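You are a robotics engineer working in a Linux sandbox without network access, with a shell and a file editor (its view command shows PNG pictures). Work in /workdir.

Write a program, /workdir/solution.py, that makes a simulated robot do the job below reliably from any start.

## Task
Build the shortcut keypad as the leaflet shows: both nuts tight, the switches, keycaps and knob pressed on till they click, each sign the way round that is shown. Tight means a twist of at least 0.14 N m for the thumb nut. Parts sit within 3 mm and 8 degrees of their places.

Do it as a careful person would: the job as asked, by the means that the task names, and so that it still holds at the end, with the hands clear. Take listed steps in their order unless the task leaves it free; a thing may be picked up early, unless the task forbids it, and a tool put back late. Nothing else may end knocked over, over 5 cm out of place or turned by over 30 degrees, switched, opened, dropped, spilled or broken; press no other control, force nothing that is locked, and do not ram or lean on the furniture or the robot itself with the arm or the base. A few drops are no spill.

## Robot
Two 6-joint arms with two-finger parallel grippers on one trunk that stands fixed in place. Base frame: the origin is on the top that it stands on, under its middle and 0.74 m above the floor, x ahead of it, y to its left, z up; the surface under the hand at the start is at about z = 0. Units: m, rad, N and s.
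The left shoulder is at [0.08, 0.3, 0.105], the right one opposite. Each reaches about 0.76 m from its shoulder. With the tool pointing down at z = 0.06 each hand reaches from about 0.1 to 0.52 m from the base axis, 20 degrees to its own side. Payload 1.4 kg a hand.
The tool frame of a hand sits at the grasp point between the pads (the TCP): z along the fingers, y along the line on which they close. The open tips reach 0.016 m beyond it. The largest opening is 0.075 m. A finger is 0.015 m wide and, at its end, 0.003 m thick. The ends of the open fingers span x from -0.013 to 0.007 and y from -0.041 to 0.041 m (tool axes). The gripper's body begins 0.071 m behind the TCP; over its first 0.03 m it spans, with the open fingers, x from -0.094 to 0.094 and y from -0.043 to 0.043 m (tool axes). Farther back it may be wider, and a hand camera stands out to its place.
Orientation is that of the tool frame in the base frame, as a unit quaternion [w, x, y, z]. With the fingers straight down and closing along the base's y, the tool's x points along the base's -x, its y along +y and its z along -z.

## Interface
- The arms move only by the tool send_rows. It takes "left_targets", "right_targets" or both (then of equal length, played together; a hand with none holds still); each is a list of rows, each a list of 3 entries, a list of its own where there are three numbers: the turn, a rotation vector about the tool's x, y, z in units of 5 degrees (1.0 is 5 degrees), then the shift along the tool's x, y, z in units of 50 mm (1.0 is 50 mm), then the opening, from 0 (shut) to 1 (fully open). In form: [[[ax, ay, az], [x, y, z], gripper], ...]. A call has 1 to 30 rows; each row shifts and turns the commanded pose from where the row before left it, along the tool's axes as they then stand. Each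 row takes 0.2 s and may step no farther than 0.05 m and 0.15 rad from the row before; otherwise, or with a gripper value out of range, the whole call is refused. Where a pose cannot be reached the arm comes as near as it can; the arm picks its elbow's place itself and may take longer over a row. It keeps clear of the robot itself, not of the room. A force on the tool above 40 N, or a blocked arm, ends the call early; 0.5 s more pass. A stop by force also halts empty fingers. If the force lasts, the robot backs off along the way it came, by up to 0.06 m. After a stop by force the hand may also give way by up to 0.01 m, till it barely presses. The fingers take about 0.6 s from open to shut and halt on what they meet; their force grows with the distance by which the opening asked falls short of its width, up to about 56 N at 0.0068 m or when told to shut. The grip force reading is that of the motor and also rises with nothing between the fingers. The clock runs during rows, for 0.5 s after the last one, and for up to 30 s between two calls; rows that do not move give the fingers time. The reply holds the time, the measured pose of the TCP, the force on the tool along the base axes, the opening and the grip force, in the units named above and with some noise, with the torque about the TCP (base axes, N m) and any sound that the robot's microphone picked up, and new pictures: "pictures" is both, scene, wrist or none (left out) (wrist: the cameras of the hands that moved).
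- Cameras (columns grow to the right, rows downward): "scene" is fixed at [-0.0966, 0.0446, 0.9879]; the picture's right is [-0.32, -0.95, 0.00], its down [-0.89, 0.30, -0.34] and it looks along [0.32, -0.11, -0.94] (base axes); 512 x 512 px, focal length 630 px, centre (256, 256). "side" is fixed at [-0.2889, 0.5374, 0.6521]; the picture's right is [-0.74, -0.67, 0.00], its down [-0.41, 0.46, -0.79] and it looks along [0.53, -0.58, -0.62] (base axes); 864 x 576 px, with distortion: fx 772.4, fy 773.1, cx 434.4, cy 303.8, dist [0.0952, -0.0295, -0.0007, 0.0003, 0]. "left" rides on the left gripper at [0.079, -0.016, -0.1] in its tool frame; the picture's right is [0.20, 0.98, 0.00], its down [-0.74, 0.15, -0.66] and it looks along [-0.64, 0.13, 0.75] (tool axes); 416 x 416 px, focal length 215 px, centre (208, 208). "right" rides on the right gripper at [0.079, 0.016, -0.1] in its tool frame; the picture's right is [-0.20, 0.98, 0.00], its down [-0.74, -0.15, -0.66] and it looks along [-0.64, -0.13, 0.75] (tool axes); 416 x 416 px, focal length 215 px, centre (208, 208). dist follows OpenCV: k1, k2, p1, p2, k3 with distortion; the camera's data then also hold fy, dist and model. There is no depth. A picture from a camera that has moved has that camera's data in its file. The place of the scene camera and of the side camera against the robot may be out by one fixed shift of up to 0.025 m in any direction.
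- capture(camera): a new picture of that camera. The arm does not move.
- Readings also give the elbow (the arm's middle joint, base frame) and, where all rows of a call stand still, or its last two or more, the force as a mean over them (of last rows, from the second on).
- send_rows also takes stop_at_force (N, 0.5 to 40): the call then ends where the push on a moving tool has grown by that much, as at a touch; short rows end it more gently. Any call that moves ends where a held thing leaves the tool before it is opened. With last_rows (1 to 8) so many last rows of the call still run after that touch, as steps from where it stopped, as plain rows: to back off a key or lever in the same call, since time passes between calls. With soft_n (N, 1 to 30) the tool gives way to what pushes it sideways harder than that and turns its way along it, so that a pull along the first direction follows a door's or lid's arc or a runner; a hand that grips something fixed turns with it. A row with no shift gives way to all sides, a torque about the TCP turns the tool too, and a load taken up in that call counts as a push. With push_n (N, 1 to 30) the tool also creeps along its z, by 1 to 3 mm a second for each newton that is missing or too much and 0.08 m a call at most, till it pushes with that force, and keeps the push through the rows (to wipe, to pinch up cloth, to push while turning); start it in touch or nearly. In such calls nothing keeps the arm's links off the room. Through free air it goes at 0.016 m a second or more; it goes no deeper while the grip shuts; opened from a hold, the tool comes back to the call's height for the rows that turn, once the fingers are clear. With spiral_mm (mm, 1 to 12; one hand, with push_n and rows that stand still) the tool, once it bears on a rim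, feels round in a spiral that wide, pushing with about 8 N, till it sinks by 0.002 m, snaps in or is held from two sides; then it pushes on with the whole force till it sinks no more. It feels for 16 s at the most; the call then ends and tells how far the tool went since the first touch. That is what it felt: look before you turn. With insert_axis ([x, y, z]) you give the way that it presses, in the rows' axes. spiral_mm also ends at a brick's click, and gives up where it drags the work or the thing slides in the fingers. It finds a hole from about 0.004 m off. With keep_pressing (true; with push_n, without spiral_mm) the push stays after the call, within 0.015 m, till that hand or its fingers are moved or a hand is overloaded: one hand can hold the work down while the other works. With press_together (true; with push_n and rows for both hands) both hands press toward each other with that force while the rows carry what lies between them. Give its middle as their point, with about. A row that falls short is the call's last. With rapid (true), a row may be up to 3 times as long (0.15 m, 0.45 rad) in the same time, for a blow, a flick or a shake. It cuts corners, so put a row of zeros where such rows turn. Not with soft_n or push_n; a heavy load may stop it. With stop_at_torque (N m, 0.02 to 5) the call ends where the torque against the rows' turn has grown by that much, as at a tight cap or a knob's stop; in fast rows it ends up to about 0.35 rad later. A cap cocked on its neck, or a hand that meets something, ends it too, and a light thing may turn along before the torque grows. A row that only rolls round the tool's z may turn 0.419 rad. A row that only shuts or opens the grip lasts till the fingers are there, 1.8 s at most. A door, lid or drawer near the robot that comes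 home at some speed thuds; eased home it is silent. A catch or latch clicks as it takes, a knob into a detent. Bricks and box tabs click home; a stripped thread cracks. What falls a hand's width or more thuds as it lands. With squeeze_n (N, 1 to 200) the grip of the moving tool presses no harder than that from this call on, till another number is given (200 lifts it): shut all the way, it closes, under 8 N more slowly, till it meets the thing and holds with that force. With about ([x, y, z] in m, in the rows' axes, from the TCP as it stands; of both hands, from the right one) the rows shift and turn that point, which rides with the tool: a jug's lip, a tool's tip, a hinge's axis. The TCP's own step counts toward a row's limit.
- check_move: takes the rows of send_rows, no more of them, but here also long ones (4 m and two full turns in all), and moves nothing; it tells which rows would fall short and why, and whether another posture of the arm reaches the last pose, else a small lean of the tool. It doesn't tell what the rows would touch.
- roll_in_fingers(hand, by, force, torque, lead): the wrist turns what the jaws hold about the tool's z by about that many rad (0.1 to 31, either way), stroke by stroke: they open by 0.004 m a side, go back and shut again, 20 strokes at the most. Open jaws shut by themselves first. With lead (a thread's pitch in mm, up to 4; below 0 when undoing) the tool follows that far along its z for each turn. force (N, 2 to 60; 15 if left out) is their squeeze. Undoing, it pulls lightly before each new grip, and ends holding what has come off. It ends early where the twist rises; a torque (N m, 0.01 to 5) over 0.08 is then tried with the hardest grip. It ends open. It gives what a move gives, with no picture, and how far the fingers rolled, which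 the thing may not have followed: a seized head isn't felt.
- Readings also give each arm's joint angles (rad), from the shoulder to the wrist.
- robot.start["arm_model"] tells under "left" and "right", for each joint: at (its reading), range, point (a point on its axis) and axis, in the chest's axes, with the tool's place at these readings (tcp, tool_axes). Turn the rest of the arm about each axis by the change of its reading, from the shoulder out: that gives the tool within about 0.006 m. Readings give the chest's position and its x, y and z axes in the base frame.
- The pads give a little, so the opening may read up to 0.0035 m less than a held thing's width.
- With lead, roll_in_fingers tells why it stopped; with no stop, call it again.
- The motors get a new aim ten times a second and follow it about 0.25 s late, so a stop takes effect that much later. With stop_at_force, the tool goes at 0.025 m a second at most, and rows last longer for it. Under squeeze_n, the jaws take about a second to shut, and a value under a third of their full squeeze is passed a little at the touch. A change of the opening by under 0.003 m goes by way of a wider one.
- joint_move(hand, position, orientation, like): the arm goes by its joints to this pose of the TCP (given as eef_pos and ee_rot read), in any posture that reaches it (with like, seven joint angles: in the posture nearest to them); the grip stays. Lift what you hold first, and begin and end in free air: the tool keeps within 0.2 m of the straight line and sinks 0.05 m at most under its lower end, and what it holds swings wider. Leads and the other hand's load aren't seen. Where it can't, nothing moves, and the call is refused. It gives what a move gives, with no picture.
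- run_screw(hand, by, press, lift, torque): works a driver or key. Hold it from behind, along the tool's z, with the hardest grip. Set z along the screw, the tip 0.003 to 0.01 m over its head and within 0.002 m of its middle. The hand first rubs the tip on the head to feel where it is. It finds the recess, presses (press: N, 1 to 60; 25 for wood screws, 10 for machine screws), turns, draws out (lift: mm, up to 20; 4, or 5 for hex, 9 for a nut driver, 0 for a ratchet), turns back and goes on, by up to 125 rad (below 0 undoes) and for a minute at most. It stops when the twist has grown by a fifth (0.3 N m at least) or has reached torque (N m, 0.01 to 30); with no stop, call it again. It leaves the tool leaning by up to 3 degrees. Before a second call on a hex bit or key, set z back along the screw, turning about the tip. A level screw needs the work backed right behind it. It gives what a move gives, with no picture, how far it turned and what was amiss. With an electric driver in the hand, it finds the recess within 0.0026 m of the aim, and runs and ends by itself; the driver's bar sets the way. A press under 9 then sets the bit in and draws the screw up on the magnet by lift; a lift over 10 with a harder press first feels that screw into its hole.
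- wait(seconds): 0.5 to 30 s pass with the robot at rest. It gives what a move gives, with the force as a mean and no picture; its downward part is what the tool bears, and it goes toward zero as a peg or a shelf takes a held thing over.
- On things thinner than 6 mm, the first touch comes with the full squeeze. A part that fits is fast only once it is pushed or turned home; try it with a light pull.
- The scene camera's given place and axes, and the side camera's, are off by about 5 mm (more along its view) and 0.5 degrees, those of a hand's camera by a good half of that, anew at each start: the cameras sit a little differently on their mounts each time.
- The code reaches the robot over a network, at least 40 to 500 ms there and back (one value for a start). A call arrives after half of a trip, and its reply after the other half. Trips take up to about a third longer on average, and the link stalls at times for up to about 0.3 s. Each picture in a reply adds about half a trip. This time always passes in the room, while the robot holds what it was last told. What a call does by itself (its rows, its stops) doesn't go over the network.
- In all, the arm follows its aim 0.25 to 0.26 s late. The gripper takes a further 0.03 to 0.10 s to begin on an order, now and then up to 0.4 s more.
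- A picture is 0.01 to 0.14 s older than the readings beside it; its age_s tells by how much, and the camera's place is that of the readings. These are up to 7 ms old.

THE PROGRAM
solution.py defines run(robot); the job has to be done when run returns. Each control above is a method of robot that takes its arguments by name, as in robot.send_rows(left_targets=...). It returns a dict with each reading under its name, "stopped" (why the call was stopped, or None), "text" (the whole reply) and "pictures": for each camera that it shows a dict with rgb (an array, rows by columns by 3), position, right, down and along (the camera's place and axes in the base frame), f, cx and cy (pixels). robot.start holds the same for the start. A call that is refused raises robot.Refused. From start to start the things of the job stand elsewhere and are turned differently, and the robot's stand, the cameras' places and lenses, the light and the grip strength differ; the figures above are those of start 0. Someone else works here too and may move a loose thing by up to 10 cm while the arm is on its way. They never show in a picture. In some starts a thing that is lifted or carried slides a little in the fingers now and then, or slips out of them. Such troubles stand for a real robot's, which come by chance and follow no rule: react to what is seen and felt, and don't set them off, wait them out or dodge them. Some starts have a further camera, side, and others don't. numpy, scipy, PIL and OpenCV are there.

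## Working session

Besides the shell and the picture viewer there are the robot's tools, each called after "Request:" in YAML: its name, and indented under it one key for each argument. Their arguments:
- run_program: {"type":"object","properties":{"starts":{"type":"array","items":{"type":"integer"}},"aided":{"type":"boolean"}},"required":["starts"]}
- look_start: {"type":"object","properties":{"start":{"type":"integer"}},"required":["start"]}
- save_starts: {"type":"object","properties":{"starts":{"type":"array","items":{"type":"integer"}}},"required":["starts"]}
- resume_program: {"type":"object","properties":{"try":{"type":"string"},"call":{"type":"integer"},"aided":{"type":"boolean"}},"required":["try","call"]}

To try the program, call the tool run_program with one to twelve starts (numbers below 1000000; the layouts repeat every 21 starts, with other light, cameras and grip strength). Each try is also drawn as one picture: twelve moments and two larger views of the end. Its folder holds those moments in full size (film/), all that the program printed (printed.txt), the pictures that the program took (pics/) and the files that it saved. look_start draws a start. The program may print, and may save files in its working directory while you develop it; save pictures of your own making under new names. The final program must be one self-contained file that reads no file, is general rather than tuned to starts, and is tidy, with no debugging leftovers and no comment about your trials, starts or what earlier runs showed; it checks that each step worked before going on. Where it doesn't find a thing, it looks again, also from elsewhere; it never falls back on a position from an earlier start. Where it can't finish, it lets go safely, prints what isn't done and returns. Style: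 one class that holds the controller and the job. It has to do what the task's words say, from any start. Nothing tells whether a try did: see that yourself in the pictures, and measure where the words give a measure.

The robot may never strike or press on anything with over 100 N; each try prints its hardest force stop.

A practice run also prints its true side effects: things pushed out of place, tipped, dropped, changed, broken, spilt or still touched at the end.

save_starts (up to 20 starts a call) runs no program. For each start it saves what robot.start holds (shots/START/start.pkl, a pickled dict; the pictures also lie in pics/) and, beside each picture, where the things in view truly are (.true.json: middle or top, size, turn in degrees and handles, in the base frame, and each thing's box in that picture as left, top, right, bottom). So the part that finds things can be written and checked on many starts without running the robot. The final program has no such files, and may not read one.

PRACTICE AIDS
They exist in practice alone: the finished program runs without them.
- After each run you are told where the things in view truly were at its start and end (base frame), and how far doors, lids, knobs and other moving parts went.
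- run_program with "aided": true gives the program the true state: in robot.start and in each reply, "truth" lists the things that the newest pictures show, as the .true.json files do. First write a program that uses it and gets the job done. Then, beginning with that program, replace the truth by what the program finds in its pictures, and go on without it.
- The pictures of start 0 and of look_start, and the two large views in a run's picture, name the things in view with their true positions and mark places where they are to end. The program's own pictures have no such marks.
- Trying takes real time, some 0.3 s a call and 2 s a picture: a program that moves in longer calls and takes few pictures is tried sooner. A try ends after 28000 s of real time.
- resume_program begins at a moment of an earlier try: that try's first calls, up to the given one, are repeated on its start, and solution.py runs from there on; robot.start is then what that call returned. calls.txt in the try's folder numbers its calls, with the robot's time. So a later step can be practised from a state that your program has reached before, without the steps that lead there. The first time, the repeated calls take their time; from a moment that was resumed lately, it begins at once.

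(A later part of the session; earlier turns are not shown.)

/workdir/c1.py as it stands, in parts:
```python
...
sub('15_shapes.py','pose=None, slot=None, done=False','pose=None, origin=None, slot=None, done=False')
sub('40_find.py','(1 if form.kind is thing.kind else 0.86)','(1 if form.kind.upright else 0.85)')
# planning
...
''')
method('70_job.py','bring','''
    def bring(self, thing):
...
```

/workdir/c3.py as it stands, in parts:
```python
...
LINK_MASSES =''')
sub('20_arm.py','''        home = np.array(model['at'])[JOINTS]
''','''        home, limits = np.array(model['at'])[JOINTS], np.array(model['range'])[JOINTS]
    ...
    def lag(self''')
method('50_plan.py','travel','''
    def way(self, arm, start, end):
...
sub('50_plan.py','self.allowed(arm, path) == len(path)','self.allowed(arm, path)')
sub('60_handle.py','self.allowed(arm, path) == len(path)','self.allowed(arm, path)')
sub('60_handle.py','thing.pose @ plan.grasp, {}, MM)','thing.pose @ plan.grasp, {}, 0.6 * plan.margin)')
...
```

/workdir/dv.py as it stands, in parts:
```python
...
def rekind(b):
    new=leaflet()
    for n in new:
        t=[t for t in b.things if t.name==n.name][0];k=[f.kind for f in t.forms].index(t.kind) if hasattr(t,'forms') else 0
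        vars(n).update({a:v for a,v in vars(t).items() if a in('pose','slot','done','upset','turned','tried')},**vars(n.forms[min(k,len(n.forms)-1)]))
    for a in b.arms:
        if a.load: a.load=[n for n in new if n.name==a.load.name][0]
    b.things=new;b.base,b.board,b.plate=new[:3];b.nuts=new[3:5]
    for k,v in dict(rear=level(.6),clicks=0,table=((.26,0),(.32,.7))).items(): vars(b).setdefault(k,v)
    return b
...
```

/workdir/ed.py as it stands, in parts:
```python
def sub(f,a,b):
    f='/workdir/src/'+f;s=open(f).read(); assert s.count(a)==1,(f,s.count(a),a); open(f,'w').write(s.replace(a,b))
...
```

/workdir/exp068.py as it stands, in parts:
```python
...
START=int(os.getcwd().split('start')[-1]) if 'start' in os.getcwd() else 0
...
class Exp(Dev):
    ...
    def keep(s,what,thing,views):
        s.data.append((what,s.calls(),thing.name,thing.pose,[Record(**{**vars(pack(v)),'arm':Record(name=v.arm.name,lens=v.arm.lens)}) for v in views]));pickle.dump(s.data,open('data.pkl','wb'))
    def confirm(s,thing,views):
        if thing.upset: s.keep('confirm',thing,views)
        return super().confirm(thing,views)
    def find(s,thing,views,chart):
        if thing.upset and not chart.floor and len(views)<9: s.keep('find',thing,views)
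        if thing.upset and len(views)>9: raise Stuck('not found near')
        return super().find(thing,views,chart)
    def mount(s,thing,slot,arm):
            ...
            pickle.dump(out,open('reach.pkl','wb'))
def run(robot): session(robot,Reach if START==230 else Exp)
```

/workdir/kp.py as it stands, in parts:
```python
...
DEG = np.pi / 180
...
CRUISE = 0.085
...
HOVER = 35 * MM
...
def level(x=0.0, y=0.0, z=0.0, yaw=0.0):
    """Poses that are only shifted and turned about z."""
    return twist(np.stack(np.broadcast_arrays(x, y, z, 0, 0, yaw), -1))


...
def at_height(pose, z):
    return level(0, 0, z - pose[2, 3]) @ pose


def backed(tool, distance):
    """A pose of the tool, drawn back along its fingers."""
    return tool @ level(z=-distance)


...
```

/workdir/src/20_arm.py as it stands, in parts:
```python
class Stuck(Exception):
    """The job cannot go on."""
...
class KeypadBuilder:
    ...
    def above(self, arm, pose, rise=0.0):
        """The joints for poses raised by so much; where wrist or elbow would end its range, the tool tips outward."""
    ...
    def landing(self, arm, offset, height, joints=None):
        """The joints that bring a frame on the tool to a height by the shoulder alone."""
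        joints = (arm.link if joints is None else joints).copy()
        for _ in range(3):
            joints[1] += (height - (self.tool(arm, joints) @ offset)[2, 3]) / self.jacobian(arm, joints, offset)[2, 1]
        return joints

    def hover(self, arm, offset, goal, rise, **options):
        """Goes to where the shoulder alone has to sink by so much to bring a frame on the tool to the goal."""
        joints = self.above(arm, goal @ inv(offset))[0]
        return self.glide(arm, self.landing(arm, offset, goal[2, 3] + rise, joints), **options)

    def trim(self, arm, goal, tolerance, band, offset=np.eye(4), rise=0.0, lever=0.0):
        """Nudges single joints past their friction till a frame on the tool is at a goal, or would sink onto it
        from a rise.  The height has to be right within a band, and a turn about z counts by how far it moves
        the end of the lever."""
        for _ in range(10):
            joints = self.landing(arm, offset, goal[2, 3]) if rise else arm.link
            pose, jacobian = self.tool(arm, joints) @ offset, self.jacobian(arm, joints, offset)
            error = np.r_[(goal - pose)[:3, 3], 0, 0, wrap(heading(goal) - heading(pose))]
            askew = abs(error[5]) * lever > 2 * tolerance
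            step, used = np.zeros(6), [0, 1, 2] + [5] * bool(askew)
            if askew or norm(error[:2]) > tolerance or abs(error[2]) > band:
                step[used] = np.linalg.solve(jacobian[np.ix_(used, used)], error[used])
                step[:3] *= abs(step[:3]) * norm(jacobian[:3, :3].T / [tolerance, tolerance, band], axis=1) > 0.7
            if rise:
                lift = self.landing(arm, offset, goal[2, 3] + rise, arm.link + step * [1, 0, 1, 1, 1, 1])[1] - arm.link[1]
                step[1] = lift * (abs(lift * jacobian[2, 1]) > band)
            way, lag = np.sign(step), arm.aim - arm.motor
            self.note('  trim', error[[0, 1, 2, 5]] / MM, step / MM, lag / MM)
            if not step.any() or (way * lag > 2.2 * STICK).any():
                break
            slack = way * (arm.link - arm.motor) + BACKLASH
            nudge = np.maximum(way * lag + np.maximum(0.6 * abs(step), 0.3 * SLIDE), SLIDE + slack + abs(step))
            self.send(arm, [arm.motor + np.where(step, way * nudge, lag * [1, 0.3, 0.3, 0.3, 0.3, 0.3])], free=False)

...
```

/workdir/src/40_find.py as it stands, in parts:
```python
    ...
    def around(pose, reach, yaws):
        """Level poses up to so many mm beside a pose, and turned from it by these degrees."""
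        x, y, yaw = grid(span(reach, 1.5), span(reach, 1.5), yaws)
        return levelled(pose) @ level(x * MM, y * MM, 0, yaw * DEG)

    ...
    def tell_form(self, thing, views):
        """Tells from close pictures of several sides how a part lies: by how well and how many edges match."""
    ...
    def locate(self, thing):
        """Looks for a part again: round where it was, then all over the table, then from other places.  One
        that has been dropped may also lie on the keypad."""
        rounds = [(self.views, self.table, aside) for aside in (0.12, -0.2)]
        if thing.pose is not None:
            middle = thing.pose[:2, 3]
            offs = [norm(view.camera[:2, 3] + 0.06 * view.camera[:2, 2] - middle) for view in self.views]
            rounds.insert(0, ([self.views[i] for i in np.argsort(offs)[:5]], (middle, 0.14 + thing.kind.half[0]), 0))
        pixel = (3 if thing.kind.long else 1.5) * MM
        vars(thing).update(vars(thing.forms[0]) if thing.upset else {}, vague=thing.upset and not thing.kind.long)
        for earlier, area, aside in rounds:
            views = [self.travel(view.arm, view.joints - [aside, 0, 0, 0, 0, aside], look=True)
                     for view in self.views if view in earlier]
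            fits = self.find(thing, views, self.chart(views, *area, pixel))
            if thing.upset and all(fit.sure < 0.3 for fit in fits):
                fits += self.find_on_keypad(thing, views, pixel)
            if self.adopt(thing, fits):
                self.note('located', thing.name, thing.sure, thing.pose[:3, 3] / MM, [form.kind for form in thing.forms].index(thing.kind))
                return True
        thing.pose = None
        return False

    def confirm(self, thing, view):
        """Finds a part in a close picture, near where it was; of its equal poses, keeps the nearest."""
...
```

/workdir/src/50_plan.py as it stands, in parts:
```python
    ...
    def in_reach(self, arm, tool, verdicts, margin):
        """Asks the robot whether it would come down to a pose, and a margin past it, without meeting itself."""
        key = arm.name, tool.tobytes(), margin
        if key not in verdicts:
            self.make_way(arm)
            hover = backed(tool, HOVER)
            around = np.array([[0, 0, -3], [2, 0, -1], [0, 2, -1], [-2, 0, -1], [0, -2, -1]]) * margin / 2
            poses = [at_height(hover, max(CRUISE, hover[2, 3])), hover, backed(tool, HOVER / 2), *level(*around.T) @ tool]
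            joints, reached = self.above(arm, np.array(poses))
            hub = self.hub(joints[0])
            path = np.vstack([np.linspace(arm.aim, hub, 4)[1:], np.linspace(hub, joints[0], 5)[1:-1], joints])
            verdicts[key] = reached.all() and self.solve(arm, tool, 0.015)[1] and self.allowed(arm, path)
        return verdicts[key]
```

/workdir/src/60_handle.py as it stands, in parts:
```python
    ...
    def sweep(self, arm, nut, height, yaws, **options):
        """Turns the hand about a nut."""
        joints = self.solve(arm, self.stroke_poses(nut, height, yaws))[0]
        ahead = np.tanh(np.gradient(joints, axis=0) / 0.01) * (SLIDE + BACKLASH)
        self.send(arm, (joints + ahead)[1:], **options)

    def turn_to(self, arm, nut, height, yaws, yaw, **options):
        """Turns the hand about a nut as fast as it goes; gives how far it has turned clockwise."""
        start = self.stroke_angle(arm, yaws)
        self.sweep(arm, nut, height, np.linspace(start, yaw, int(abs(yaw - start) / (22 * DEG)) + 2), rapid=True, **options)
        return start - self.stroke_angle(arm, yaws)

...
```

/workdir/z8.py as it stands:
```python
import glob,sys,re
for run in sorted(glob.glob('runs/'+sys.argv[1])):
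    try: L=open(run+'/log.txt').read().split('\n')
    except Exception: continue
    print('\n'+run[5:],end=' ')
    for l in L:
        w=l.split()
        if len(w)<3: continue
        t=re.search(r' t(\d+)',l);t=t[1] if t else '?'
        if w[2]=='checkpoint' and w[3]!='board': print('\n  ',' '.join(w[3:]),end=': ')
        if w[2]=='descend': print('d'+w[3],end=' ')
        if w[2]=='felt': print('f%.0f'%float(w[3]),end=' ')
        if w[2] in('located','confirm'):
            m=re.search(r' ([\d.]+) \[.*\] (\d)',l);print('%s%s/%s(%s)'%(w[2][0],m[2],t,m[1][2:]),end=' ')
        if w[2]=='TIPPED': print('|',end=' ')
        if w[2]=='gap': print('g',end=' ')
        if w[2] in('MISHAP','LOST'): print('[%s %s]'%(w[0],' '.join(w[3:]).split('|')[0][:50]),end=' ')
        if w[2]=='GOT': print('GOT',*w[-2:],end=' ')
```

View /workdir/view/a.png

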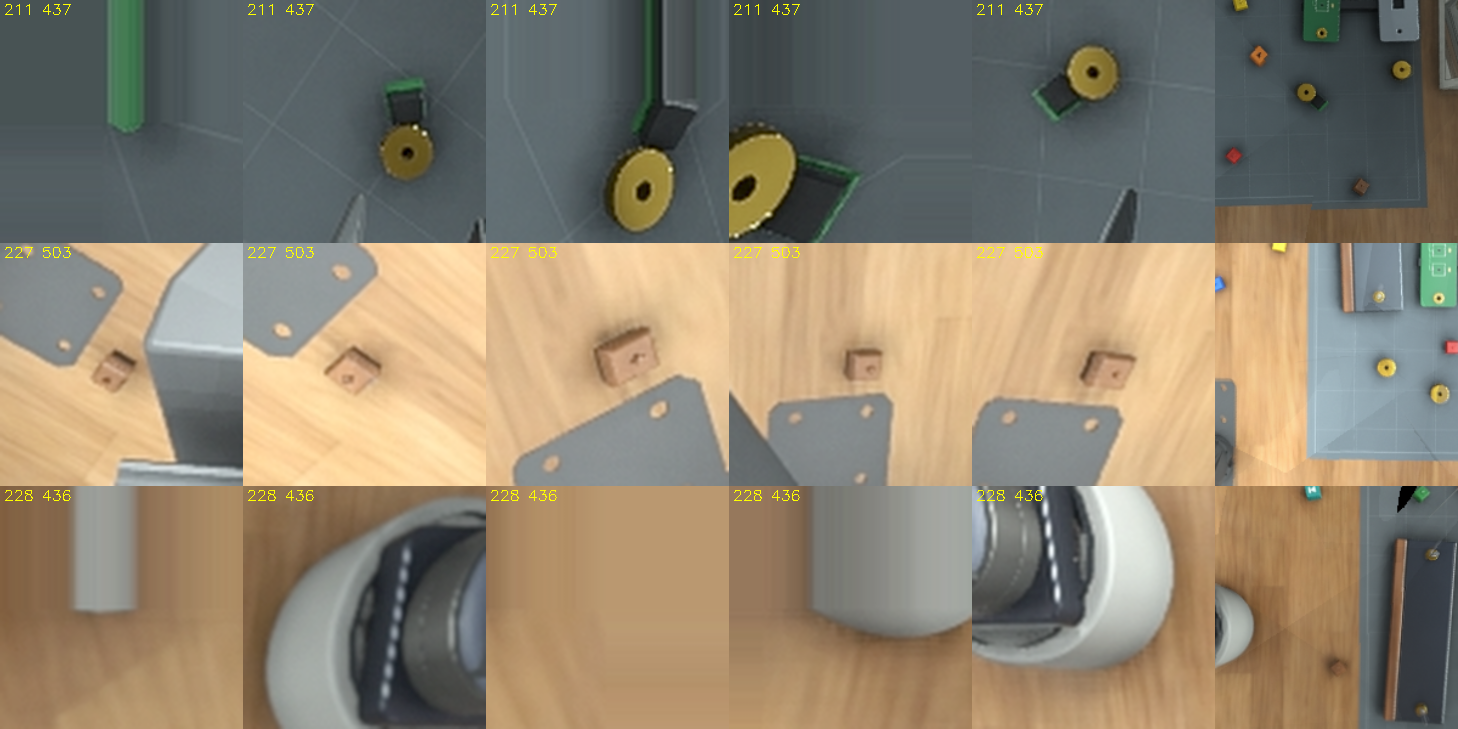

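```bash
cd /workdir; cat > e6.py <<'E'
from ed import *
sub('40_find.py',"""        thing.pose = None
        return False
""","""        thing.pose, doubted, thing.tried = None, thing.tried, []
        return bool(doubted) and self.locate(thing)
""")
sub('40_find.py',"** 0.76","** 0.72")
sub('70_job.py',"> 30:","> 40:")
sub('20_arm.py',"""                lift = self.landing(arm, offset, goal[2, 3] + rise, arm.link + step * [1, 0, 1, 1, 1, 1])[1] - arm.link[1]
""","""                step[1] = 0
                lift = self.landing(arm, offset, goal[2, 3] + rise, arm.link + step)[1] - arm.link[1]
""")
sub('50_plan.py',"""            poses = [at_height(hover, max(CRUISE, hover[2, 3])), hover, backed(tool, HOVER / 2), *level(*around.T) @ tool]
            joints, reached = self.above(arm, np.array(poses))
""","""            poses = [at_height(hover, max(CRUISE, hover[2, 3])), hover, backed(tool, HOVER / 2)]
            joints, reached = self.above(arm, np.array([*poses, *level(*around.T) @ tool]))
""")
sub('60_handle.py',"""        self.sweep(arm, nut, height, np.linspace(start, yaw, int(abs(yaw - start) / (22 * DEG)) + 2), rapid=True, **options)
""","""        steps = np.linspace(start, yaw, int(abs(yaw - start) / (22 * DEG)) + 2)
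        self.sweep(arm, nut, height, steps, rapid=True, **options)
""")
E
python e6.py; ./mk.sh; python fin.py
python - <<'E'
s=open('/workdir/exp068.py').read()
s=s.replace("""    def confirm(s,thing,views):
        if thing.upset: s.keep('confirm',thing,views)
        return super().confirm(thing,views)
""","""    def tell_form(s,thing,views):
        s.keep('confirm',thing,views)
        return super().tell_form(thing,views)
""").replace("Reach if START==230 else Exp","Exp").replace("        if thing.upset and len(views)>9: raise Stuck('not found near')\n","")
open('/workdir/exp069.py','w').write(s)
E
sed -i "s/'upset','turned','tried')/'upset','turned','tried','vague','origin')/" dv.py
cp exp069.py solution.py
```

```text
1914 lines; long: []
unused defs ['run', '__init__', '__init__']
unused consts []
```

Request:
run_program:
  starts: [211,220,223,224,226,227,228,216]
  aided: true

```text
start 211: the program ran to its end; ended at 1187 s after 711 calls; force stops 0; side effects: none; picture: runs/069_start211/film.png
truly, at the start (base frame, m): keypad base middle [0.118, -0.071, 0.019], turned 93.0 degrees; circuit board middle [0.346, -0.059, 0.019], turned -87.0 degrees; switch plate middle [0.435, -0.059, 0.012], turned -91.0 degrees; thumb nut middle [0.439, 0.083, 0.007], turned -23.0 degrees; thumb nut middle [0.153, 0.262, 0.007], turned 134.0 degrees; red key switch middle [0.228, 0.185, 0.008], turned -138.0 degrees; blue key switch middle [0.187, -0.191, 0.008], turned -149.0 degrees; yellow key switch middle [0.242, -0.004, 0.008], turned 76.0 degrees; green key switch middle [0.333, 0.195, 0.008], turned -159.0 degrees; brown key switch middle [0.384, 0.224, 0.008], turned 126.0 degrees; teal keycap middle [0.031, -0.102, 0.006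], turned 130.0 degrees; orange keycap middle [0.441, -0.281, 0.006], turned 76.0 degrees; purple keycap middle [0.195, -0.046, 0.006], turned 128.0 degrees; pink keycap middle [0.242, -0.353, 0.006], turned 48.0 degrees; cream keycap middle [0.286, -0.296, 0.006], turned -52.0 degrees; knurled knob middle [0.227, -0.131, 0.009], turned 48.0 degrees
truly, at the end (base frame, m): keypad base middle [0.118, -0.071, 0.019], turned 93.0 degrees; circuit board middle [0.346, -0.059, 0.019], turned -87.0 degrees; switch plate middle [0.435, -0.059, 0.012], turned -91.0 degrees; thumb nut middle [0.31, 0.185, 0.01], turned -45.0 degrees; thumb nut middle [0.323, 0.108, 0.007], turned 179.0 degrees; red key switch middle [0.228, 0.185, 0.008], turned -138.0 degrees; blue key switch middle [0.27, -0.073, 0.008], turned -179.0 degrees; yellow key switch middle [0.242, -0.004, 0.008], turned 76.0 degrees; green key switch middle [0.271, 0.155, 0.008], turned -31.0 degrees; brown key switch middle [0.384, 0.224, 0.008], turned 126.0 degrees; teal keycap middle [0.031, -0.102, 0.006], turned 130.0 degrees; orange keycap middle [0.262, 0.065, 0.006], turned -43.0 degrees; purple keycap middle [0.195, -0.046, 0.006], turned 128.0 degrees; pink keycap middle [0.242, -0.353, 0.006], turned 48.0 degrees; cream keycap middle [0.286, -0.296, 0.006], turned -52.0 degrees; knurled knob middle [0.23, -0.137, 0.009], turned -137.0 degrees
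Not done: board, plate, first nut, second nut, yellow switch, blue switch, red switch, green switch, brown switch, teal keycap, orange keycap, purple keycap, pink keycap, cream keycap, knob
cpu 103

start 220: the program ran to its end; ended at 1448 s after 838 calls; force stops 0; side effects: none; picture: runs/069_start220/film.png
truly, at the start (base frame, m): keypad base middle [0.246, 0.096, 0.019], turned -91.0 degrees; circuit board middle [0.38, 0.178, 0.017], turned 73.0 degrees; switch plate middle [0.429, 0.093, 0.012], turned -93.0 degrees; thumb nut middle [0.239, 0.367, 0.007], turned -111.0 degrees; thumb nut middle [0.116, 0.243, 0.007], turned 99.0 degrees; red key switch middle [0.231, 0.43, 0.008], turned -119.0 degrees; blue key switch middle [0.3, 0.349, 0.008], turned 20.0 degrees; yellow key switch middle [0.219, 0.242, 0.008], turned 117.0 degrees; green key switch middle [0.151, 0.341, 0.008], turned 16.0 degrees; brown key switch middle [0.27, 0.307, 0.008], turned -2.0 degrees; teal keycap middle [0.195, -0.076, 0.006], turned 63.0 degrees; purple keycap middle [0.078, -0.132, 0.006], turned -36.0 degrees; pink keycap middle [0.321, -0.15, 0.006], turned 155.0 degrees; cream keycap middle [0.277, -0.095, 0.006], turned 152.0 degrees; knurled knob middle [0.351, -0.073, 0.009], turned 125.0 degrees; output transformer middle [0.39, -0.3, 0.022], turned -90.0 degrees
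truly, at the end (base frame, m): keypad base middle [0.246, 0.095, 0.019], turned -91.0 degrees; circuit board middle [0.38, 0.177, 0.017], turned 72.0 degrees; switch plate middle [0.427, 0.089, 0.012], turned -93.0 degrees; thumb nut middle [0.139, 0.085, 0.007], turned -136.0 degrees; thumb nut middle [0.378, -0.067, 0.007], turned 44.0 degrees; red key switch middle [0.199, -0.058, 0.008], turned -1.0 degrees; blue key switch middle [0.297, 0.361, 0.008], turned 18.0 degrees; yellow key switch middle [0.346, 0.007, 0.008], turned 137.0 degrees; green key switch middle [0.151, 0.341, 0.008], turned 16.0 degrees; brown key switch middle [0.27, 0.304, 0.008], turned -2.0 degrees; teal keycap middle [0.319, -0.04, 0.006], turned 43.0 degrees; orange keycap middle [0.23, -0.237, 0.006], turned -108.0 degrees; purple keycap middle [0.078, -0.132, 0.006], turned -36.0 degrees; pink keycap middle [0.321, -0.15, 0.006], turned 155.0 degrees; cream keycap middle [0.277, -0.095, 0.006], turned 152.0 degrees; knurled knob middle [0.241, -0.145, 0.009], turned -64.0 degrees
Not done: board, plate, first nut, second nut, yellow switch, blue switch, red switch, green switch, brown switch, teal keycap, orange keycap, purple keycap, pink keycap, cream keycap, knob
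cpu 118

start 223: the program ran to its end; ended at 1295 s after 755 calls; force stops 0; side effects: none; picture: runs/069_start223/film.png
truly, at the start (base frame, m): keypad base middle [0.157, 0.022, 0.019], turned 89.0 degrees; circuit board middle [0.302, -0.014, 0.019], turned -103.0 degrees; switch plate middle [0.377, -0.05, 0.012], turned -90.0 degrees; thumb nut middle [0.387, 0.142, 0.007], turned 11.0 degrees; thumb nut middle [0.055, 0.135, 0.007], turned 169.0 degrees; red key switch middle [0.165, 0.179, 0.008], turned -162.0 degrees; blue key switch middle [0.098, 0.167, 0.008], turned 20.0 degrees; yellow key switch middle [0.281, 0.263, 0.008], turned -150.0 degrees; green key switch middle [0.302, 0.153, 0.008], turned -16.0 degrees; brown key switch middle [0.12, 0.203, 0.008], turned 39.0 degrees; teal keycap middle [0.32, -0.369, 0.006], turned 68.0 degrees; orange keycap middle [0.151, -0.141, 0.006], turned 44.0 degrees; purple keycap middle [0.302, -0.328, 0.006], turned -105.0 degrees; pink keycap middle [0.051, -0.143, 0.006], turned -61.0 degrees; cream keycap middle [0.112, -0.215, 0.006], turned -58.0 degrees; knurled knob middle [0.388, -0.194, 0.009], turned -119.0 degrees
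truly, at the end (base frame, m): keypad base middle [0.157, 0.022, 0.019], turned 89.0 degrees; circuit board middle [0.302, -0.014, 0.019], turned -103.0 degrees; switch plate middle [0.377, -0.05, 0.012], turned -90.0 degrees; thumb nut middle [0.241, 0.201, 0.007], turned 135.0 degrees; thumb nut middle [0.278, -0.185, 0.007], turned -142.0 degrees; red key switch middle [0.165, 0.179, 0.008], turned -162.0 degrees; blue key switch middle [0.02, 0.229, 0.008], turned 17.0 degrees; yellow key switch middle [0.377, 0.198, 0.008], turned -180.0 degrees; green key switch middle [0.318, 0.154, 0.008], turned 45.0 degrees; brown key switch middle [0.12, 0.203, 0.008], turned 39.0 degrees; teal keycap middle [0.32, -0.369, 0.006], turned 68.0 degrees; orange keycap middle [0.151, -0.141, 0.006], turned 44.0 degrees; purple keycap middle [0.302, -0.328, 0.006], turned -105.0 degrees; pink keycap middle [0.318, 0.218, 0.006], turned -90.0 degrees; cream keycap middle [0.112, -0.215, 0.006], turned -58.0 degrees; knurled knob middle [0.221, -0.144, 0.009], turned 150.0 degrees
Not done: board, plate, first nut, second nut, yellow switch, blue switch, red switch, green switch, brown switch, teal keycap, orange keycap, purple keycap, pink keycap, cream keycap, knob
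cpu 99

start 224: the program ran to its end; ended at 1493 s after 901 calls; force stops 0; side effects: none; picture: runs/069_start224/film.png
truly, at the start (base frame, m): keypad base middle [0.248, 0.005, 0.019], turned -102.0 degrees; circuit board middle [0.347, 0.0, 0.019], turned -90.0 degrees; switch plate middle [0.423, 0.007, 0.012], turned -96.0 degrees; thumb nut middle [0.156, 0.202, 0.007], turned -36.0 degrees; thumb nut middle [0.437, 0.218, 0.007], turned -100.0 degrees; red key switch middle [0.256, 0.208, 0.008], turned -170.0 degrees; blue key switch middle [0.294, 0.177, 0.008], turned 166.0 degrees; yellow key switch middle [0.202, 0.208, 0.008], turned -72.0 degrees; green key switch middle [0.189, 0.278, 0.008], turned 45.0 degrees; brown key switch middle [0.335, 0.205, 0.008], turned -56.0 degrees; teal keycap middle [0.212, -0.237, 0.006], turned -129.0 degrees; orange keycap middle [0.093, -0.115, 0.006], turned -116.0 degrees; purple keycap middle [0.066, -0.023, 0.006], turned -87.0 degrees; pink keycap middle [0.415, -0.181, 0.006], turned 168.0 degrees; cream keycap middle [0.165, -0.146, 0.006], turned 130.0 degrees; knurled knob middle [0.282, -0.205, 0.009], turned 82.0 degrees
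truly, at the end (base frame, m): keypad base middle [0.248, 0.005, 0.019], turned -102.0 degrees; circuit board middle [0.346, -0.009, 0.019], turned -90.0 degrees; switch plate middle [0.423, 0.007, 0.012], turned -96.0 degrees; thumb nut middle [0.206, -0.164, 0.01], turned 2.0 degrees; thumb nut middle [0.363, 0.168, 0.007], turned 123.0 degrees; red key switch middle [0.256, 0.208, 0.008], turned -170.0 degrees; blue key switch middle [0.306, 0.161, 0.008], turned 0.0 degrees; yellow key switch middle [0.202, 0.208, 0.008], turned -72.0 degrees; green key switch middle [0.189, 0.278, 0.008], turned 45.0 degrees; brown key switch middle [0.219, 0.126, 0.007], turned -114.0 degrees; teal keycap middle [0.212, -0.237, 0.006], turned -129.0 degrees; orange keycap middle [0.093, -0.115, 0.006], turned -116.0 degrees; purple keycap middle [0.066, -0.023, 0.006], turned -87.0 degrees; pink keycap middle [0.415, -0.181, 0.006], turned 168.0 degrees; cream keycap middle [0.348, -0.159, 0.006], turned -180.0 degrees; knurled knob middle [0.281, -0.156, 0.009], turned 14.0 degrees
cpu 147

start 226: the program ran to its end; ended at 1150 s after 702 calls; force stops 0; side effects: none; picture: runs/069_start226/film.png
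truly, at the start (base frame, m): keypad base middle [0.248, 0.0, 0.019], turned -90.0 degrees; circuit board middle [0.152, -0.173, 0.009], turned -178.0 degrees; switch plate middle [0.419, -0.008, 0.012], turned -88.0 degrees; thumb nut middle [0.288, 0.272, 0.007], turned -7.0 degrees; thumb nut middle [0.23, 0.274, 0.007], turned -111.0 degrees; red key switch middle [0.285, 0.186, 0.008], turned -85.0 degrees; blue key switch middle [0.141, -0.005, 0.008], turned -91.0 degrees; yellow key switch middle [0.325, 0.207, 0.008], turned 6.0 degrees; green key switch middle [0.355, 0.263, 0.008], turned -74.0 degrees; brown key switch middle [0.159, 0.217, 0.008], turned 4.0 degrees; teal keycap middle [0.401, -0.308, 0.006], turned 33.0 degrees; orange keycap middle [0.236, -0.313, 0.006], turned 41.0 degrees; purple keycap middle [0.136, 0.05, 0.006], turned 138.0 degrees; pink keycap middle [0.419, -0.166, 0.006], turned -167.0 degrees; cream keycap middle [0.44, -0.247, 0.006], turned 32.0 degrees; knurled knob middle [0.34, 0.116, 0.009], turned 25.0 degrees
truly, at the end (base frame, m): keypad base middle [0.248, 0.0, 0.019], turned -90.0 degrees; circuit board middle [0.152, -0.173, 0.009], turned -178.0 degrees; switch plate middle [0.419, -0.008, 0.012], turned -88.0 degrees; thumb nut middle [0.222, 0.164, 0.007], turned -11.0 degrees; thumb nut middle [0.354, 0.151, 0.007], turned 41.0 degrees; red key switch middle [0.199, 0.194, 0.008], turned -86.0 degrees; blue key switch middle [0.343, -0.117, 0.008], turned 136.0 degrees; yellow key switch middle [0.325, 0.207, 0.008], turned 6.0 degrees; green key switch middle [0.166, 0.121, 0.008], turned 91.0 degrees; brown key switch middle [0.159, 0.217, 0.008], turned 4.0 degrees; teal keycap middle [0.401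, -0.308, 0.006], turned 33.0 degrees; orange keycap middle [0.304, -0.174, 0.006], turned -179.0 degrees; purple keycap middle [0.136, 0.05, 0.006], turned 138.0 degrees; pink keycap middle [0.417, -0.173, 0.006], turned -166.0 degrees; cream keycap middle [0.44, -0.247, 0.006], turned 32.0 degrees; knurled knob middle [0.342, 0.127, 0.009], turned -157.0 degrees
Not done: board, plate, first nut, second nut, yellow switch, blue switch, red switch, green switch, brown switch, teal keycap, orange keycap, purple keycap, pink keycap, cream keycap, knob
cpu 100

start 227: the program ran to its end; ended at 1399 s after 796 calls; force stops 1, the hardest at 40 N; side effects: none; picture: runs/069_start227/film.png
truly, at the start (base frame, m): keypad base middle [0.261, -0.001, 0.019], turned -93.0 degrees; circuit board middle [0.347, 0.0, 0.019], turned -90.0 degrees; switch plate middle [0.422, -0.001, 0.012], turned -83.0 degrees; thumb nut middle [0.35, 0.212, 0.007], turned -135.0 degrees; thumb nut middle [0.373, 0.283, 0.007], turned -48.0 degrees; red key switch middle [0.19, 0.282, 0.008], turned 40.0 degrees; blue key switch middle [0.073, 0.081, 0.008], turned -24.0 degrees; yellow key switch middle [0.15, 0.03, 0.008], turned -171.0 degrees; green key switch middle [0.26, 0.384, 0.008], turned 23.0 degrees; brown key switch middle [0.247, 0.265, 0.008], turned 176.0 degrees; teal keycap middle [0.174, -0.057, 0.006], turned 61.0 degrees; orange keycap middle [0.338, -0.24, 0.006], turned 173.0 degrees; purple keycap middle [0.334, -0.292, 0.006], turned -82.0 degrees; pink keycap middle [0.317, -0.145, 0.006], turned -145.0 degrees; cream keycap middle [0.239, -0.287, 0.006], turned 121.0 degrees; knurled knob middle [0.146, -0.172, 0.009], turned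 -9.0 degrees
truly, at the end (base frame, m): keypad base middle [0.26, 0.0, 0.019], turned -93.0 degrees; circuit board middle [0.349, 0.0, 0.019], turned -91.0 degrees; switch plate middle [0.427, -0.002, 0.012], turned -87.0 degrees; thumb nut middle [0.281, -0.229, 0.007], turned -39.0 degrees; thumb nut middle [0.347, 0.155, 0.01], turned 179.0 degrees; red key switch middle [0.286, 0.18, 0.008], turned 134.0 degrees; blue key switch middle [0.073, 0.081, 0.008], turned -24.0 degrees; yellow key switch middle [0.15, 0.03, 0.008], turned -171.0 degrees; green key switch middle [0.255, 0.369, 0.008], turned 12.0 degrees; brown key switch middle [0.227, 0.177, 0.008], turned -91.0 degrees; teal keycap middle [0.174, -0.057, 0.006], turned 61.0 degrees; orange keycap middle [0.338, -0.24, 0.006], turned 173.0 degrees; purple keycap middle [0.38, -0.169, 0.006], turned 89.0 degrees; pink keycap middle [0.317, -0.145, 0.006], turned -145.0 degrees; cream keycap middle [0.239, -0.287, 0.006], turned 121.0 degrees; knurled knob middle [0.244, -0.162, 0.009], turned -177.0 degrees
Not done: board, plate, first nut, second nut, yellow switch, blue switch, red switch, green switch, brown switch, teal keycap, orange keycap, purple keycap, pink keycap, cream keycap, knob
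cpu 104

start 228: the program ran to its end; ended at 1246 s after 835 calls; force stops 0; side effects: none; picture: runs/069_start228/film.png
truly, at the start (base frame, m): keypad base middle [0.26, 0.005, 0.019], turned -87.0 degrees; circuit board middle [0.353, 0.008, 0.019], turned -89.0 degrees; switch plate middle [0.421, 0.001, 0.012], turned -88.0 degrees; thumb nut middle [0.229, 0.191, 0.007], turned 140.0 degrees; thumb nut middle [0.151, 0.255, 0.007], turned 61.0 degrees; red key switch middle [0.371, 0.227, 0.008], turned 88.0 degrees; blue key switch middle [0.188, 0.375, 0.008], turned -164.0 degrees; yellow key switch middle [0.131, 0.151, 0.008], turned 130.0 degrees; green key switch middle [0.305, 0.192, 0.008], turned 129.0 degrees; brown key switch middle [0.159, 0.053, 0.008], turned -129.0 degrees; teal keycap middle [0.126, -0.169, 0.006], turned -12.0 degrees; orange keycap middle [0.323, -0.177, 0.006], turned -37.0 degrees; purple keycap middle [0.441, -0.225, 0.006], turned 97.0 degrees; pink keycap middle [0.18, -0.21, 0.006], turned 115.0 degrees; cream keycap middle [0.229, -0.301, 0.006], turned 30.0 degrees; knurled knob middle [0.287, -0.244, 0.009], turned 170.0 degrees
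truly, at the end (base frame, m): keypad base middle [0.26, 0.005, 0.019], turned -87.0 degrees; circuit board middle [0.353, 0.008, 0.019], turned -89.0 degrees; switch plate middle [0.421, 0.001, 0.012], turned -88.0 degrees; thumb nut middle [0.283, 0.183, 0.007], turned -173.0 degrees; thumb nut middle [0.201, -0.167, 0.007], turned 94.0 degrees; red key switch middle [0.371, 0.227, 0.008], turned 88.0 degrees; blue key switch middle [0.188, 0.375, 0.008], turned -164.0 degrees; yellow key switch middle [0.345, 0.156, 0.008], turned -91.0 degrees; green key switch middle [0.261, -0.164, 0.008], turned -135.0 degrees; brown key switch middle [0.159, 0.053, 0.008], turned -129.0 degrees; teal keycap middle [0.126, -0.169, 0.006], turned -12.0 degrees; orange keycap middle [0.323, -0.177, 0.006], turned -37.0 degrees; purple keycap middle [0.441, -0.225, 0.006], turned 97.0 degrees; pink keycap middle [0.165, -0.019, 0.006], turned -1.0 degrees; cream keycap middle [0.229, -0.301, 0.006], turned 30.0 degrees; knurled knob middle [0.377, -0.166, 0.009], turned -100.0 degrees
Not done: board, plate, first nut, second nut, yellow switch, blue switch, red switch, green switch, brown switch, teal keycap, orange keycap, purple keycap, pink keycap, cream keycap, knob
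cpu 109

start 216: the program ran to its end; ended at 1109 s after 637 calls; force stops 0; side effects: none; picture: runs/069_start216/film.png
truly, at the start (base frame, m): keypad base middle [0.263, -0.046, 0.019], turned -93.0 degrees; circuit board middle [0.347, 0.0, 0.019], turned -90.0 degrees; switch plate middle [0.42, 0.008, 0.012], turned -87.0 degrees; thumb nut middle [0.12, 0.158, 0.007], turned 100.0 degrees; thumb nut middle [0.134, 0.327, 0.007], turned 157.0 degrees; red key switch middle [0.296, 0.275, 0.008], turned -45.0 degrees; blue key switch middle [0.35, 0.2, 0.008], turned -9.0 degrees; yellow key switch middle [0.171, 0.258, 0.008], turned -158.0 degrees; green key switch middle [0.338, 0.135, 0.008], turned 4.0 degrees; brown key switch middle [0.147, 0.081, 0.008], turned 124.0 degrees; teal keycap middle [0.099, -0.16, 0.006], turned -95.0 degrees; orange keycap middle [0.155, -0.298, 0.006], turned -67.0 degrees; purple keycap middle [0.289, 0.137, 0.006], turned -104.0 degrees; pink keycap middle [0.059, -0.102, 0.006], turned -94.0 degrees; cream keycap middle [0.139, -0.062, 0.006], turned -23.0 degrees; knurled knob middle [0.242, -0.22, 0.009], turned -172.0 degrees
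truly, at the end (base frame, m): keypad base middle [0.263, -0.046, 0.019], turned -93.0 degrees; circuit board middle [0.347, 0.0, 0.019], turned -90.0 degrees; switch plate middle [0.42, 0.008, 0.012], turned -87.0 degrees; thumb nut middle [0.346, 0.179, 0.007], turned -136.0 degrees; thumb nut middle [0.134, 0.327, 0.007], turned 157.0 degrees; red key switch middle [0.296, 0.275, 0.008], turned -45.0 degrees; blue key switch middle [0.204, 0.123, 0.008], turned 135.0 degrees; yellow key switch middle [0.171, 0.258, 0.008], turned -158.0 degrees; green key switch middle [0.283, 0.2, 0.008], turned 180.0 degrees; brown key switch middle [0.147, 0.081, 0.008], turned 124.0 degrees; teal keycap middle [0.099, -0.16, 0.006], turned -95.0 degrees; orange keycap middle [0.164, -0.124, 0.006], turned 134.0 degrees; purple keycap middle [0.287, 0.111, 0.006], turned -61.0 degrees; pink keycap middle [0.059, -0.102, 0.006], turned -94.0 degrees; cream keycap middle [0.139, -0.062, 0.006], turned -23.0 degrees; knurled knob middle [0.363, -0.165, 0.009], turned -30.0 degrees
Not done: board, plate, first nut, second nut, yellow switch, blue switch, red switch, green switch, brown switch, teal keycap, orange keycap, purple keycap, pink keycap, cream keycap, knob
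cpu 97
```

```bash
cd /workdir; python z8.py '069*'
```

```text
069_start211 d1.2 d5.6 d0.77 d4.7 d7.3 
   blue switch: c0/0(46) f-5 g | l2/78(35) c1/90(03) l1/90(30) c2/90(35) c2/90(02) l1/90(32) c2/90(34) c2/90(34) f0 g c2/90(39) c2/90(13) l2/90(27) c2/90(15) l2/90(26) c2/90(38) f-0 g [239 blue switch too many] 
   second nut: c0/0(51) f-1 g | l0/90(31) c1/90(30) c1/90(14) l1/90(28) c1/90(34) c1/90(29) f2 g c0/0(32) f1 g GOT 0 45 
   knob: c0/0(39) f-1 g | l0/0(39) c0/0(41) f-0 g GOT 0 4 
   orange keycap: c0/0(48) f1 g | l0/0(50) c0/0(50) f0 g GOT 0 -1 
   green switch: c0/0(40) f0 g | l0/0(41) c0/0(43) f1 g GOT 0 180 
   first nut: c0/0(40) f-1 g | l0/180(45) c2/180(31) c2/180(31) f-12 [610 the fingers do not come down beside the first nut ] l0/180(39) c2/180(32) c2/180(26) f-10 [640 the fingers do not come down beside the first nut ] l0/180(33) c2/180(33) c2/180(37) f-1 g c2/?(36) f2 g [707 first nut too many] 
069_start216 d-2.3 d-1.4 d-0.98 d-1.4 d-1.2 d-1.4 
   blue switch: c0/0(40) f-0 g | l0/0(44) c0/0(43) f-0 g GOT 0 -2 
   first nut: [179 first nut no hand can reach the first nut] 
   knob: c0/0(04) l0/0(49) c0/0(43) f0 g | l1/90(24) c1/90(39) f0 g c0/0(48) f1 g GOT 0 -17 
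   orange keycap: c0/0(53) c0/0(56) f-0 g | l0/0(48) c0/0(48) f0 g GOT 0 4 
   green switch: c0/0(42) f-0 g | l1/90(23) c2/90(35) c2/90(37) f-0 g c0/0(38) f0 g GOT 0 -89 
   second nut: c0/0(44) f1 g | l0/180(45) c2/180(39) c2/180(32) f-6 g [516 the fingers missed the second nut ] l0/180(39) c2/180(39) c2/180(34) f-5 g c1/90(28) c1/90(29) f-0 g c1/90(22) f-1 g c0/0(38) f-1 g GOT 0 -177 
069_start220 d-1.4 d-0.94 d-0.83 d-2.6 d-1.6 d-1.9 
   yellow switch: c0/0(54) f-0 g | l1/78(36) c2/78(13) l1/78(29) c2/78(31) c2/78(29) f-4 [180 the yellow switch is not between the fingers ] l1/78(27) c2/78(31) c2/78(30) f-3 g c1/78(40) c1/78(13) l1/78(27) c2/78(30) [280 yellow switch too many] 
   first nut: c0/0(52) f0 g | l1/90(30) c1/90(29) f-2 g c0/0(36) f1 g GOT 0 -87 
   knob: c0/0(42) f-0 g | l0/0(41) c0/0(37) f-0 g GOT 0 -69 
   teal keycap: c0/0(41) f0 g | l2/180(57) c2/180(53) f-4 g c1/101(36) c1/101(34) f2 g c1/101(50) f1 g c0/0(50) c0/0(51) f0 g c0/0(52) f1 g GOT 0 -1 
   red switch: c0/0(44) f-1 g | l0/0(43) c0/0(43) f-0 g GOT 0 91 
   second nut: c0/0(35) f-0 g | l0/180(46) c2/180(34) c2/180(36) f-0 g c2/?(36) f2 g c1/90(34) c1/90(32) f0 g c0/0(38) f0 g GOT 0 -42 
069_start223 d-0.73 d-0.18 d3.4 d0.95 d1.1 d5.8 
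   green switch: c0/0(40) f0 g [83 the green switch slipped out of the fingers ] l0/78(31) c0/78(26) c0/78(30) c0/78(37) f-0 g | l2/78(31) c1/78(32) c1/78(27) f-1 g c0/0(40) f0 g GOT 0 -92 
   second nut: c0/0(42) f-1 g | l0/0(51) c0/0(46) f1 g GOT 0 97 
   knob: l0/0(22) c0/0(44) f1 g | l0/0(48) c0/0(49) f0 g GOT 0 74 
   pink keycap: c0/0(56) f-1 g | l2/0(49) c0/0(59) c0/0(48) f-1 g GOT 0 0 
   yellow switch: c0/0(36) f-1 g | l2/78(41) c1/78(34) c1/78(33) f1 g c1/78(40) f-0 g c0/0(44) f1 g GOT 0 178 [564 the yellow switch slipped out of the fingers ] l0/0(50) c0/0(47) f0 g GOT 0 90 
   first nut: c0/0(41) f1 g | l0/180(49) c2/180(36) c2/180(43) f0 g c1/90(36) c1/90(36) f-1 g c1/90(18) f-1 g c0/0(40) f0 g GOT 0 86 
069_start224 d-2.1 d-2.0 d-0.47 d-1.3 d-0.58 d-1.0 
   brown switch: c0/0(39) f0 g | l1/90(31) c2/90(09) l1/90(26) c2/90(35) c2/90(40) f0 g c3/90(04) l1/90(27) c1/90(11) l1/90(23) c2/90(12) l2/90(21) c2/90(37) f-0 g c2/143(06) l2/143(21) c3/143(37) [401 brown switch too many] 
   first nut: c0/0(45) f1 g | l0/0(45) c0/0(42) f2 g GOT 0 -128 
   knob: c0/0(43) f0 g | l1/90(36) c1/90(25) c1/90(41) f-6 g c2/?(49) c2/?(42) f-10 [548 the fingers do not come down beside the knob] l2/?(43) c2/?(46) f1 g c2/180(44) f1 g c1/90(38) c1/90(38) f1 g [639 knob too many] 
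   cream keycap: c0/0(44) f1 g | l1/101(55) c1/101(57) f0 g c0/0(57) c0/0(58) f1 g GOT 0 0 
   blue switch: c0/0(47) f-0 g | l0/0(43) c0/0(45) f-1 g GOT 0 87 
   second nut: c0/0(37) f-0 g | l0/0(45) c2/180(42) c2/180(43) f-1 g c1/90(37) c1/90(30) f-0 
069_start226 d-2.5 d-2.5 d-0.44 d-2.1 d-1.7 d-2.0 
   blue switch: c0/0(50) f-4 g | l0/90(31) c2/90(39) c2/90(22) f-0 g c0/0(46) f0 g GOT 0 -91 
   first nut: c0/0(42) f0 g | l0/0(45) c0/0(37) f0 g GOT 0 12 
   knob: c0/0(47) f1 g | l0/0(35) c0/0(49) f1 g GOT 0 -69 
   orange keycap: c0/0(48) f-0 g | l2/180(60) c2/180(62) f-4 g c1/101(48) c1/101(53) f-4 g c0/0(57) c0/0(53) f0 g c0/0(54) f-0 g GOT 0 0 
   green switch: c0/0(44) f-0 g | l0/90(43) c2/90(35) c2/90(38) f1 g c0/0(41) f0 g GOT 0 -3 
   second nut: c0/0(41) f0 g | l0/0(53) c2/180(35) c2/180(40) f-16 [625 the fingers do not come down beside the second nut] l0/0(45) c2/180(35) c2/180(36) f-13 [657 the fingers do not come down beside the second nut] l0/0(40) c2/180(34) c2/180(38) f-17 [688 the fingers do not come down beside the second nut] l0/0(35) [700 second nut too many] 
069_start227 d-1.1 d-0.99 d-1.7 d-2.2 d-1.2 d0.99 
   red switch: c0/0(47) f-6 [84 the red switch is not between the fingers ] l0/0(39) c0/0(48) f-7 g | l1/78(40) c1/78(46) f-1 g c0/0(49) f-1 g GOT 0 -179 
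   second nut: c0/0(48) f1 g [209 the second nut slipped out of the fingers ] l0/0(47) c0/180(48) f0 g | l0/?(45) c2/?(37) c2/?(40) f-6 g c1/180(30) c1/180(27) f-1 g c1/90(34) c1/90(15) l1/90(30) c1/90(37) c1/90(31) f-4 g [383 the fingers missed the second nut ] l1/90(26) [395 second nut too many] 
   knob: c0/0(46) f1 g | l1/85(32) c1/85(34) c1/85(37) f-1 g c0/0(49) f0 g GOT 0 178 
   purple keycap: c0/0(46) f0 g | l0/0(42) c0/0(40) f1 g GOT 0 0 
   brown switch: c0/0(46) f-0 g | l0/90(35) c2/90(19) c2/90(39) f-1 g c0/0(43) f-0 g GOT 0 92 
   first nut: c0/0(43) f1 g | l0/90(45) c2/180(38) c2/180(39) f-6 g [686 the fingers missed the first nut ] l0/90(40) c2/180(39) c2/180(38) f1 g c2/?(37) f-1 g [748 the right arm was stopped: stopped in row 9 (right] [752 the first nut slipped out of the fingers ] l0/0(50) c0/0(45) f-0 g GOT 0 40 
069_start228 d0.53 d0.56 d6.0 d0.77 d3.0 d1.7 
   green switch: c0/0(39) f0 g | l2/90(40) c1/90(21) c1/90(26) f-2 g c2/78(35) c2/78(33) f-5 g c2/143(31) c2/143(33) f0 g c2/90(37) c2/90(39) f-5 g c0/0(44) f0 g GOT 0 89 
   first nut: c0/0(49) f1 g | l0/90(30) c1/90(28) c1/90(16) l0/90(28) c1/90(27) c1/90(19) c1/90(29) f-1 g c1/90(19) f-0 g c0/0(40) f-0 g GOT 0 38 
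   knob: c0/0(32) f0 g | l1/90(34) c1/90(38) c1/90(26) f0 g c0/0(43) f1 g GOT 0 11 
   pink keycap: c0/0(36) f2 g | l1/101(49) c1/101(49) f-4 g c0/0(50) c0/0(50) f1 g GOT 0 -2 
   yellow switch: c0/0(40) f-1 g | l0/0(49) c0/0(46) f0 g GOT 0 -179 
   second nut: c0/0(43) f-1 g | l0/0(42) c2/180(35) c2/180(31) f-6 g c1/180(29) c1/180(23) f2 g c1/90(31) c1/90(27) f-0 g c0/0(36) f-0 g GOT 0 86 
```

```bash
cd /workdir; grep -h -B1 'confirm' runs/069_start211/log.txt | grep -v '^--' | sed -n 1,24p | cut -c1-200; grep -h 'confirm' runs/069_start224/log.txt | sed -n 1,12p | cut -c1-200;  grep -h 'confirm' runs/069_start220/log.txt | sed -n 1,10p | cut -c1-200
```

```text
66 172s plan blue switch False right False 5.2 4.2 2 10.0 [280.0 -74.3]
68 176s confirm blue switch 0.46 [-3.2 -0.6 0.1] 0 #0 | z0-16 t0
101 224s forms [1.1 1.2 1.3 1.0 1.2 1.2 1.0]
101 224s confirm blue switch 0.03 [6.8 2.4 0.2] 1 #2 | z0-16 t90
122 261s forms [13.7 19.1 19.0 19.4 18.6 18.5 18.0]
122 261s confirm blue switch 0.35 [-0.1 -0.1 0.1] 2 #3 | z0-16 t90
126 267s plan blue switch False left False 4.8 4.2 2 10.0 [340.0 92.6]
128 274s confirm blue switch 0.02 [4.3 9.1 -0.8] 2 #4 | z0-16 t90
151 317s forms [13.4 17.6 18.4 19.1 18.6 17.6 18.0]
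151 317s confirm blue switch 0.34 [-0.1 0.0 0.0] 2 #5 | z0-16 t90
153 317s plan blue switch False right False 4.9 4.2 2 10.0 [280.0 -72.6]
155 327s confirm blue switch 0.34 [1.8 2.7 -0.2] 2 #6 | z0-16 t90
182 368s forms [13.6 17.2 19.2 19.8 20.0 15.2 14.9]
182 368s confirm blue switch 0.39 [0.0 0.1 -0.2] 2 #8 | z0-16 t90
184 368s plan blue switch False right False 4.8 4.2 2 10.0 [274.8 65.2]
186 375s confirm blue switch 0.13 [-1.6 -2.2 -0.2] 2 #9 | z0-16 t90
203 402s forms [9.7 10.3 9.8 11.6 7.6 8.0 4.7]
203 402s confirm blue switch 0.15 [0.1 0.5 -0.3] 2 #10 | z0-16 t90
225 445s forms [13.1 18.1 16.8 20.3 16.5 16.6 16.2]
225 445s confirm blue switch 0.38 [-0.0 -0.0 0.0] 2 #11 | z0-16 t90
246 473s plan second nut False left False 6.0 4.2 2 10.0 [344.5 100.0]
248 477s confirm second nut 0.51 [-3.8 2.7 0.4] 0 #13 | z0-13 t0
287 541s forms [11.3 15.3 16.6 13.8]
287 541s confirm second nut 0.30 [0.1 -0.1 -0.5] 1 #15 | z-4-25 t90
70 190s confirm brown switch 0.39 [-1.3 -0.6 0.0] 0 #0 | z0-16 t0
110 255s confirm brown switch 0.09 [-0.2 -2.7 -0.4] 2 #2 | z0-16 t90
129 295s confirm brown switch 0.35 [0.3 0.7 0.4] 2 #3 | z0-16 t90
133 300s confirm brown switch 0.40 [-0.5 -0.4 -0.1] 2 #4 | z0-16 t90
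160 342s confirm brown switch 0.04 [-0.2 -0.7 0.0] 3 #6 | z0-16 t90
183 387s confirm brown switch 0.11 [0.2 -0.8 0.1] 1 #7 | z0-16 t90
210 440s confirm brown switch 0.12 [2.0 -4.4 -0.4] 2 #8 | z0-16 t90
294 583s confirm brown switch 0.37 [-0.2 0.4 0.3] 2 #9 | z0-16 t90
322 628s confirm brown switch 0.06 [0.7 -1.9 0.0] 2 #11 | z-4-18 t143
401 752s confirm brown switch 0.37 [1.3 0.2 0.2] 3 #12 | z-4-18 t143
410 766s confirm first nut 0.45 [-1.6 0.4 0.3] 0 #13 | z0-13 t0
446 826s confirm first nut 0.42 [-0.0 -0.2 0.3] 0 #15 | z0-13 t0
70 198s confirm yellow switch 0.54 [-2.0 -1.5 0.3] 0 #0 | z0-16 t0
110 277s confirm yellow switch 0.13 [0.3 1.9 -0.5] 2 #2 | z-1-17 t78
136 337s confirm yellow switch 0.31 [-0.2 -0.5 0.1] 2 #3 | z-1-17 t78
141 349s confirm yellow switch 0.29 [3.0 3.8 -0.1] 2 #4 | z-1-17 t78
206 442s confirm yellow switch 0.31 [-1.3 -0.9 -0.1] 2 #8 | z-1-17 t78
211 453s confirm yellow switch 0.30 [4.0 3.1 0.0] 2 #9 | z-1-17 t78
248 509s confirm yellow switch 0.40 [0.0 -0.0 -0.0] 1 #11 | z-1-17 t78
254 523s confirm yellow switch 0.13 [-0.8 0.2 0.5] 1 #12 | z-1-17 t78
280 578s confirm yellow switch 0.30 [0.0 0.0 0.0] 2 #13 | z-1-17 t78
289 595s confirm first nut 0.52 [-1.8 1.2 0.6] 0 #14 | z0-13 t0
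```

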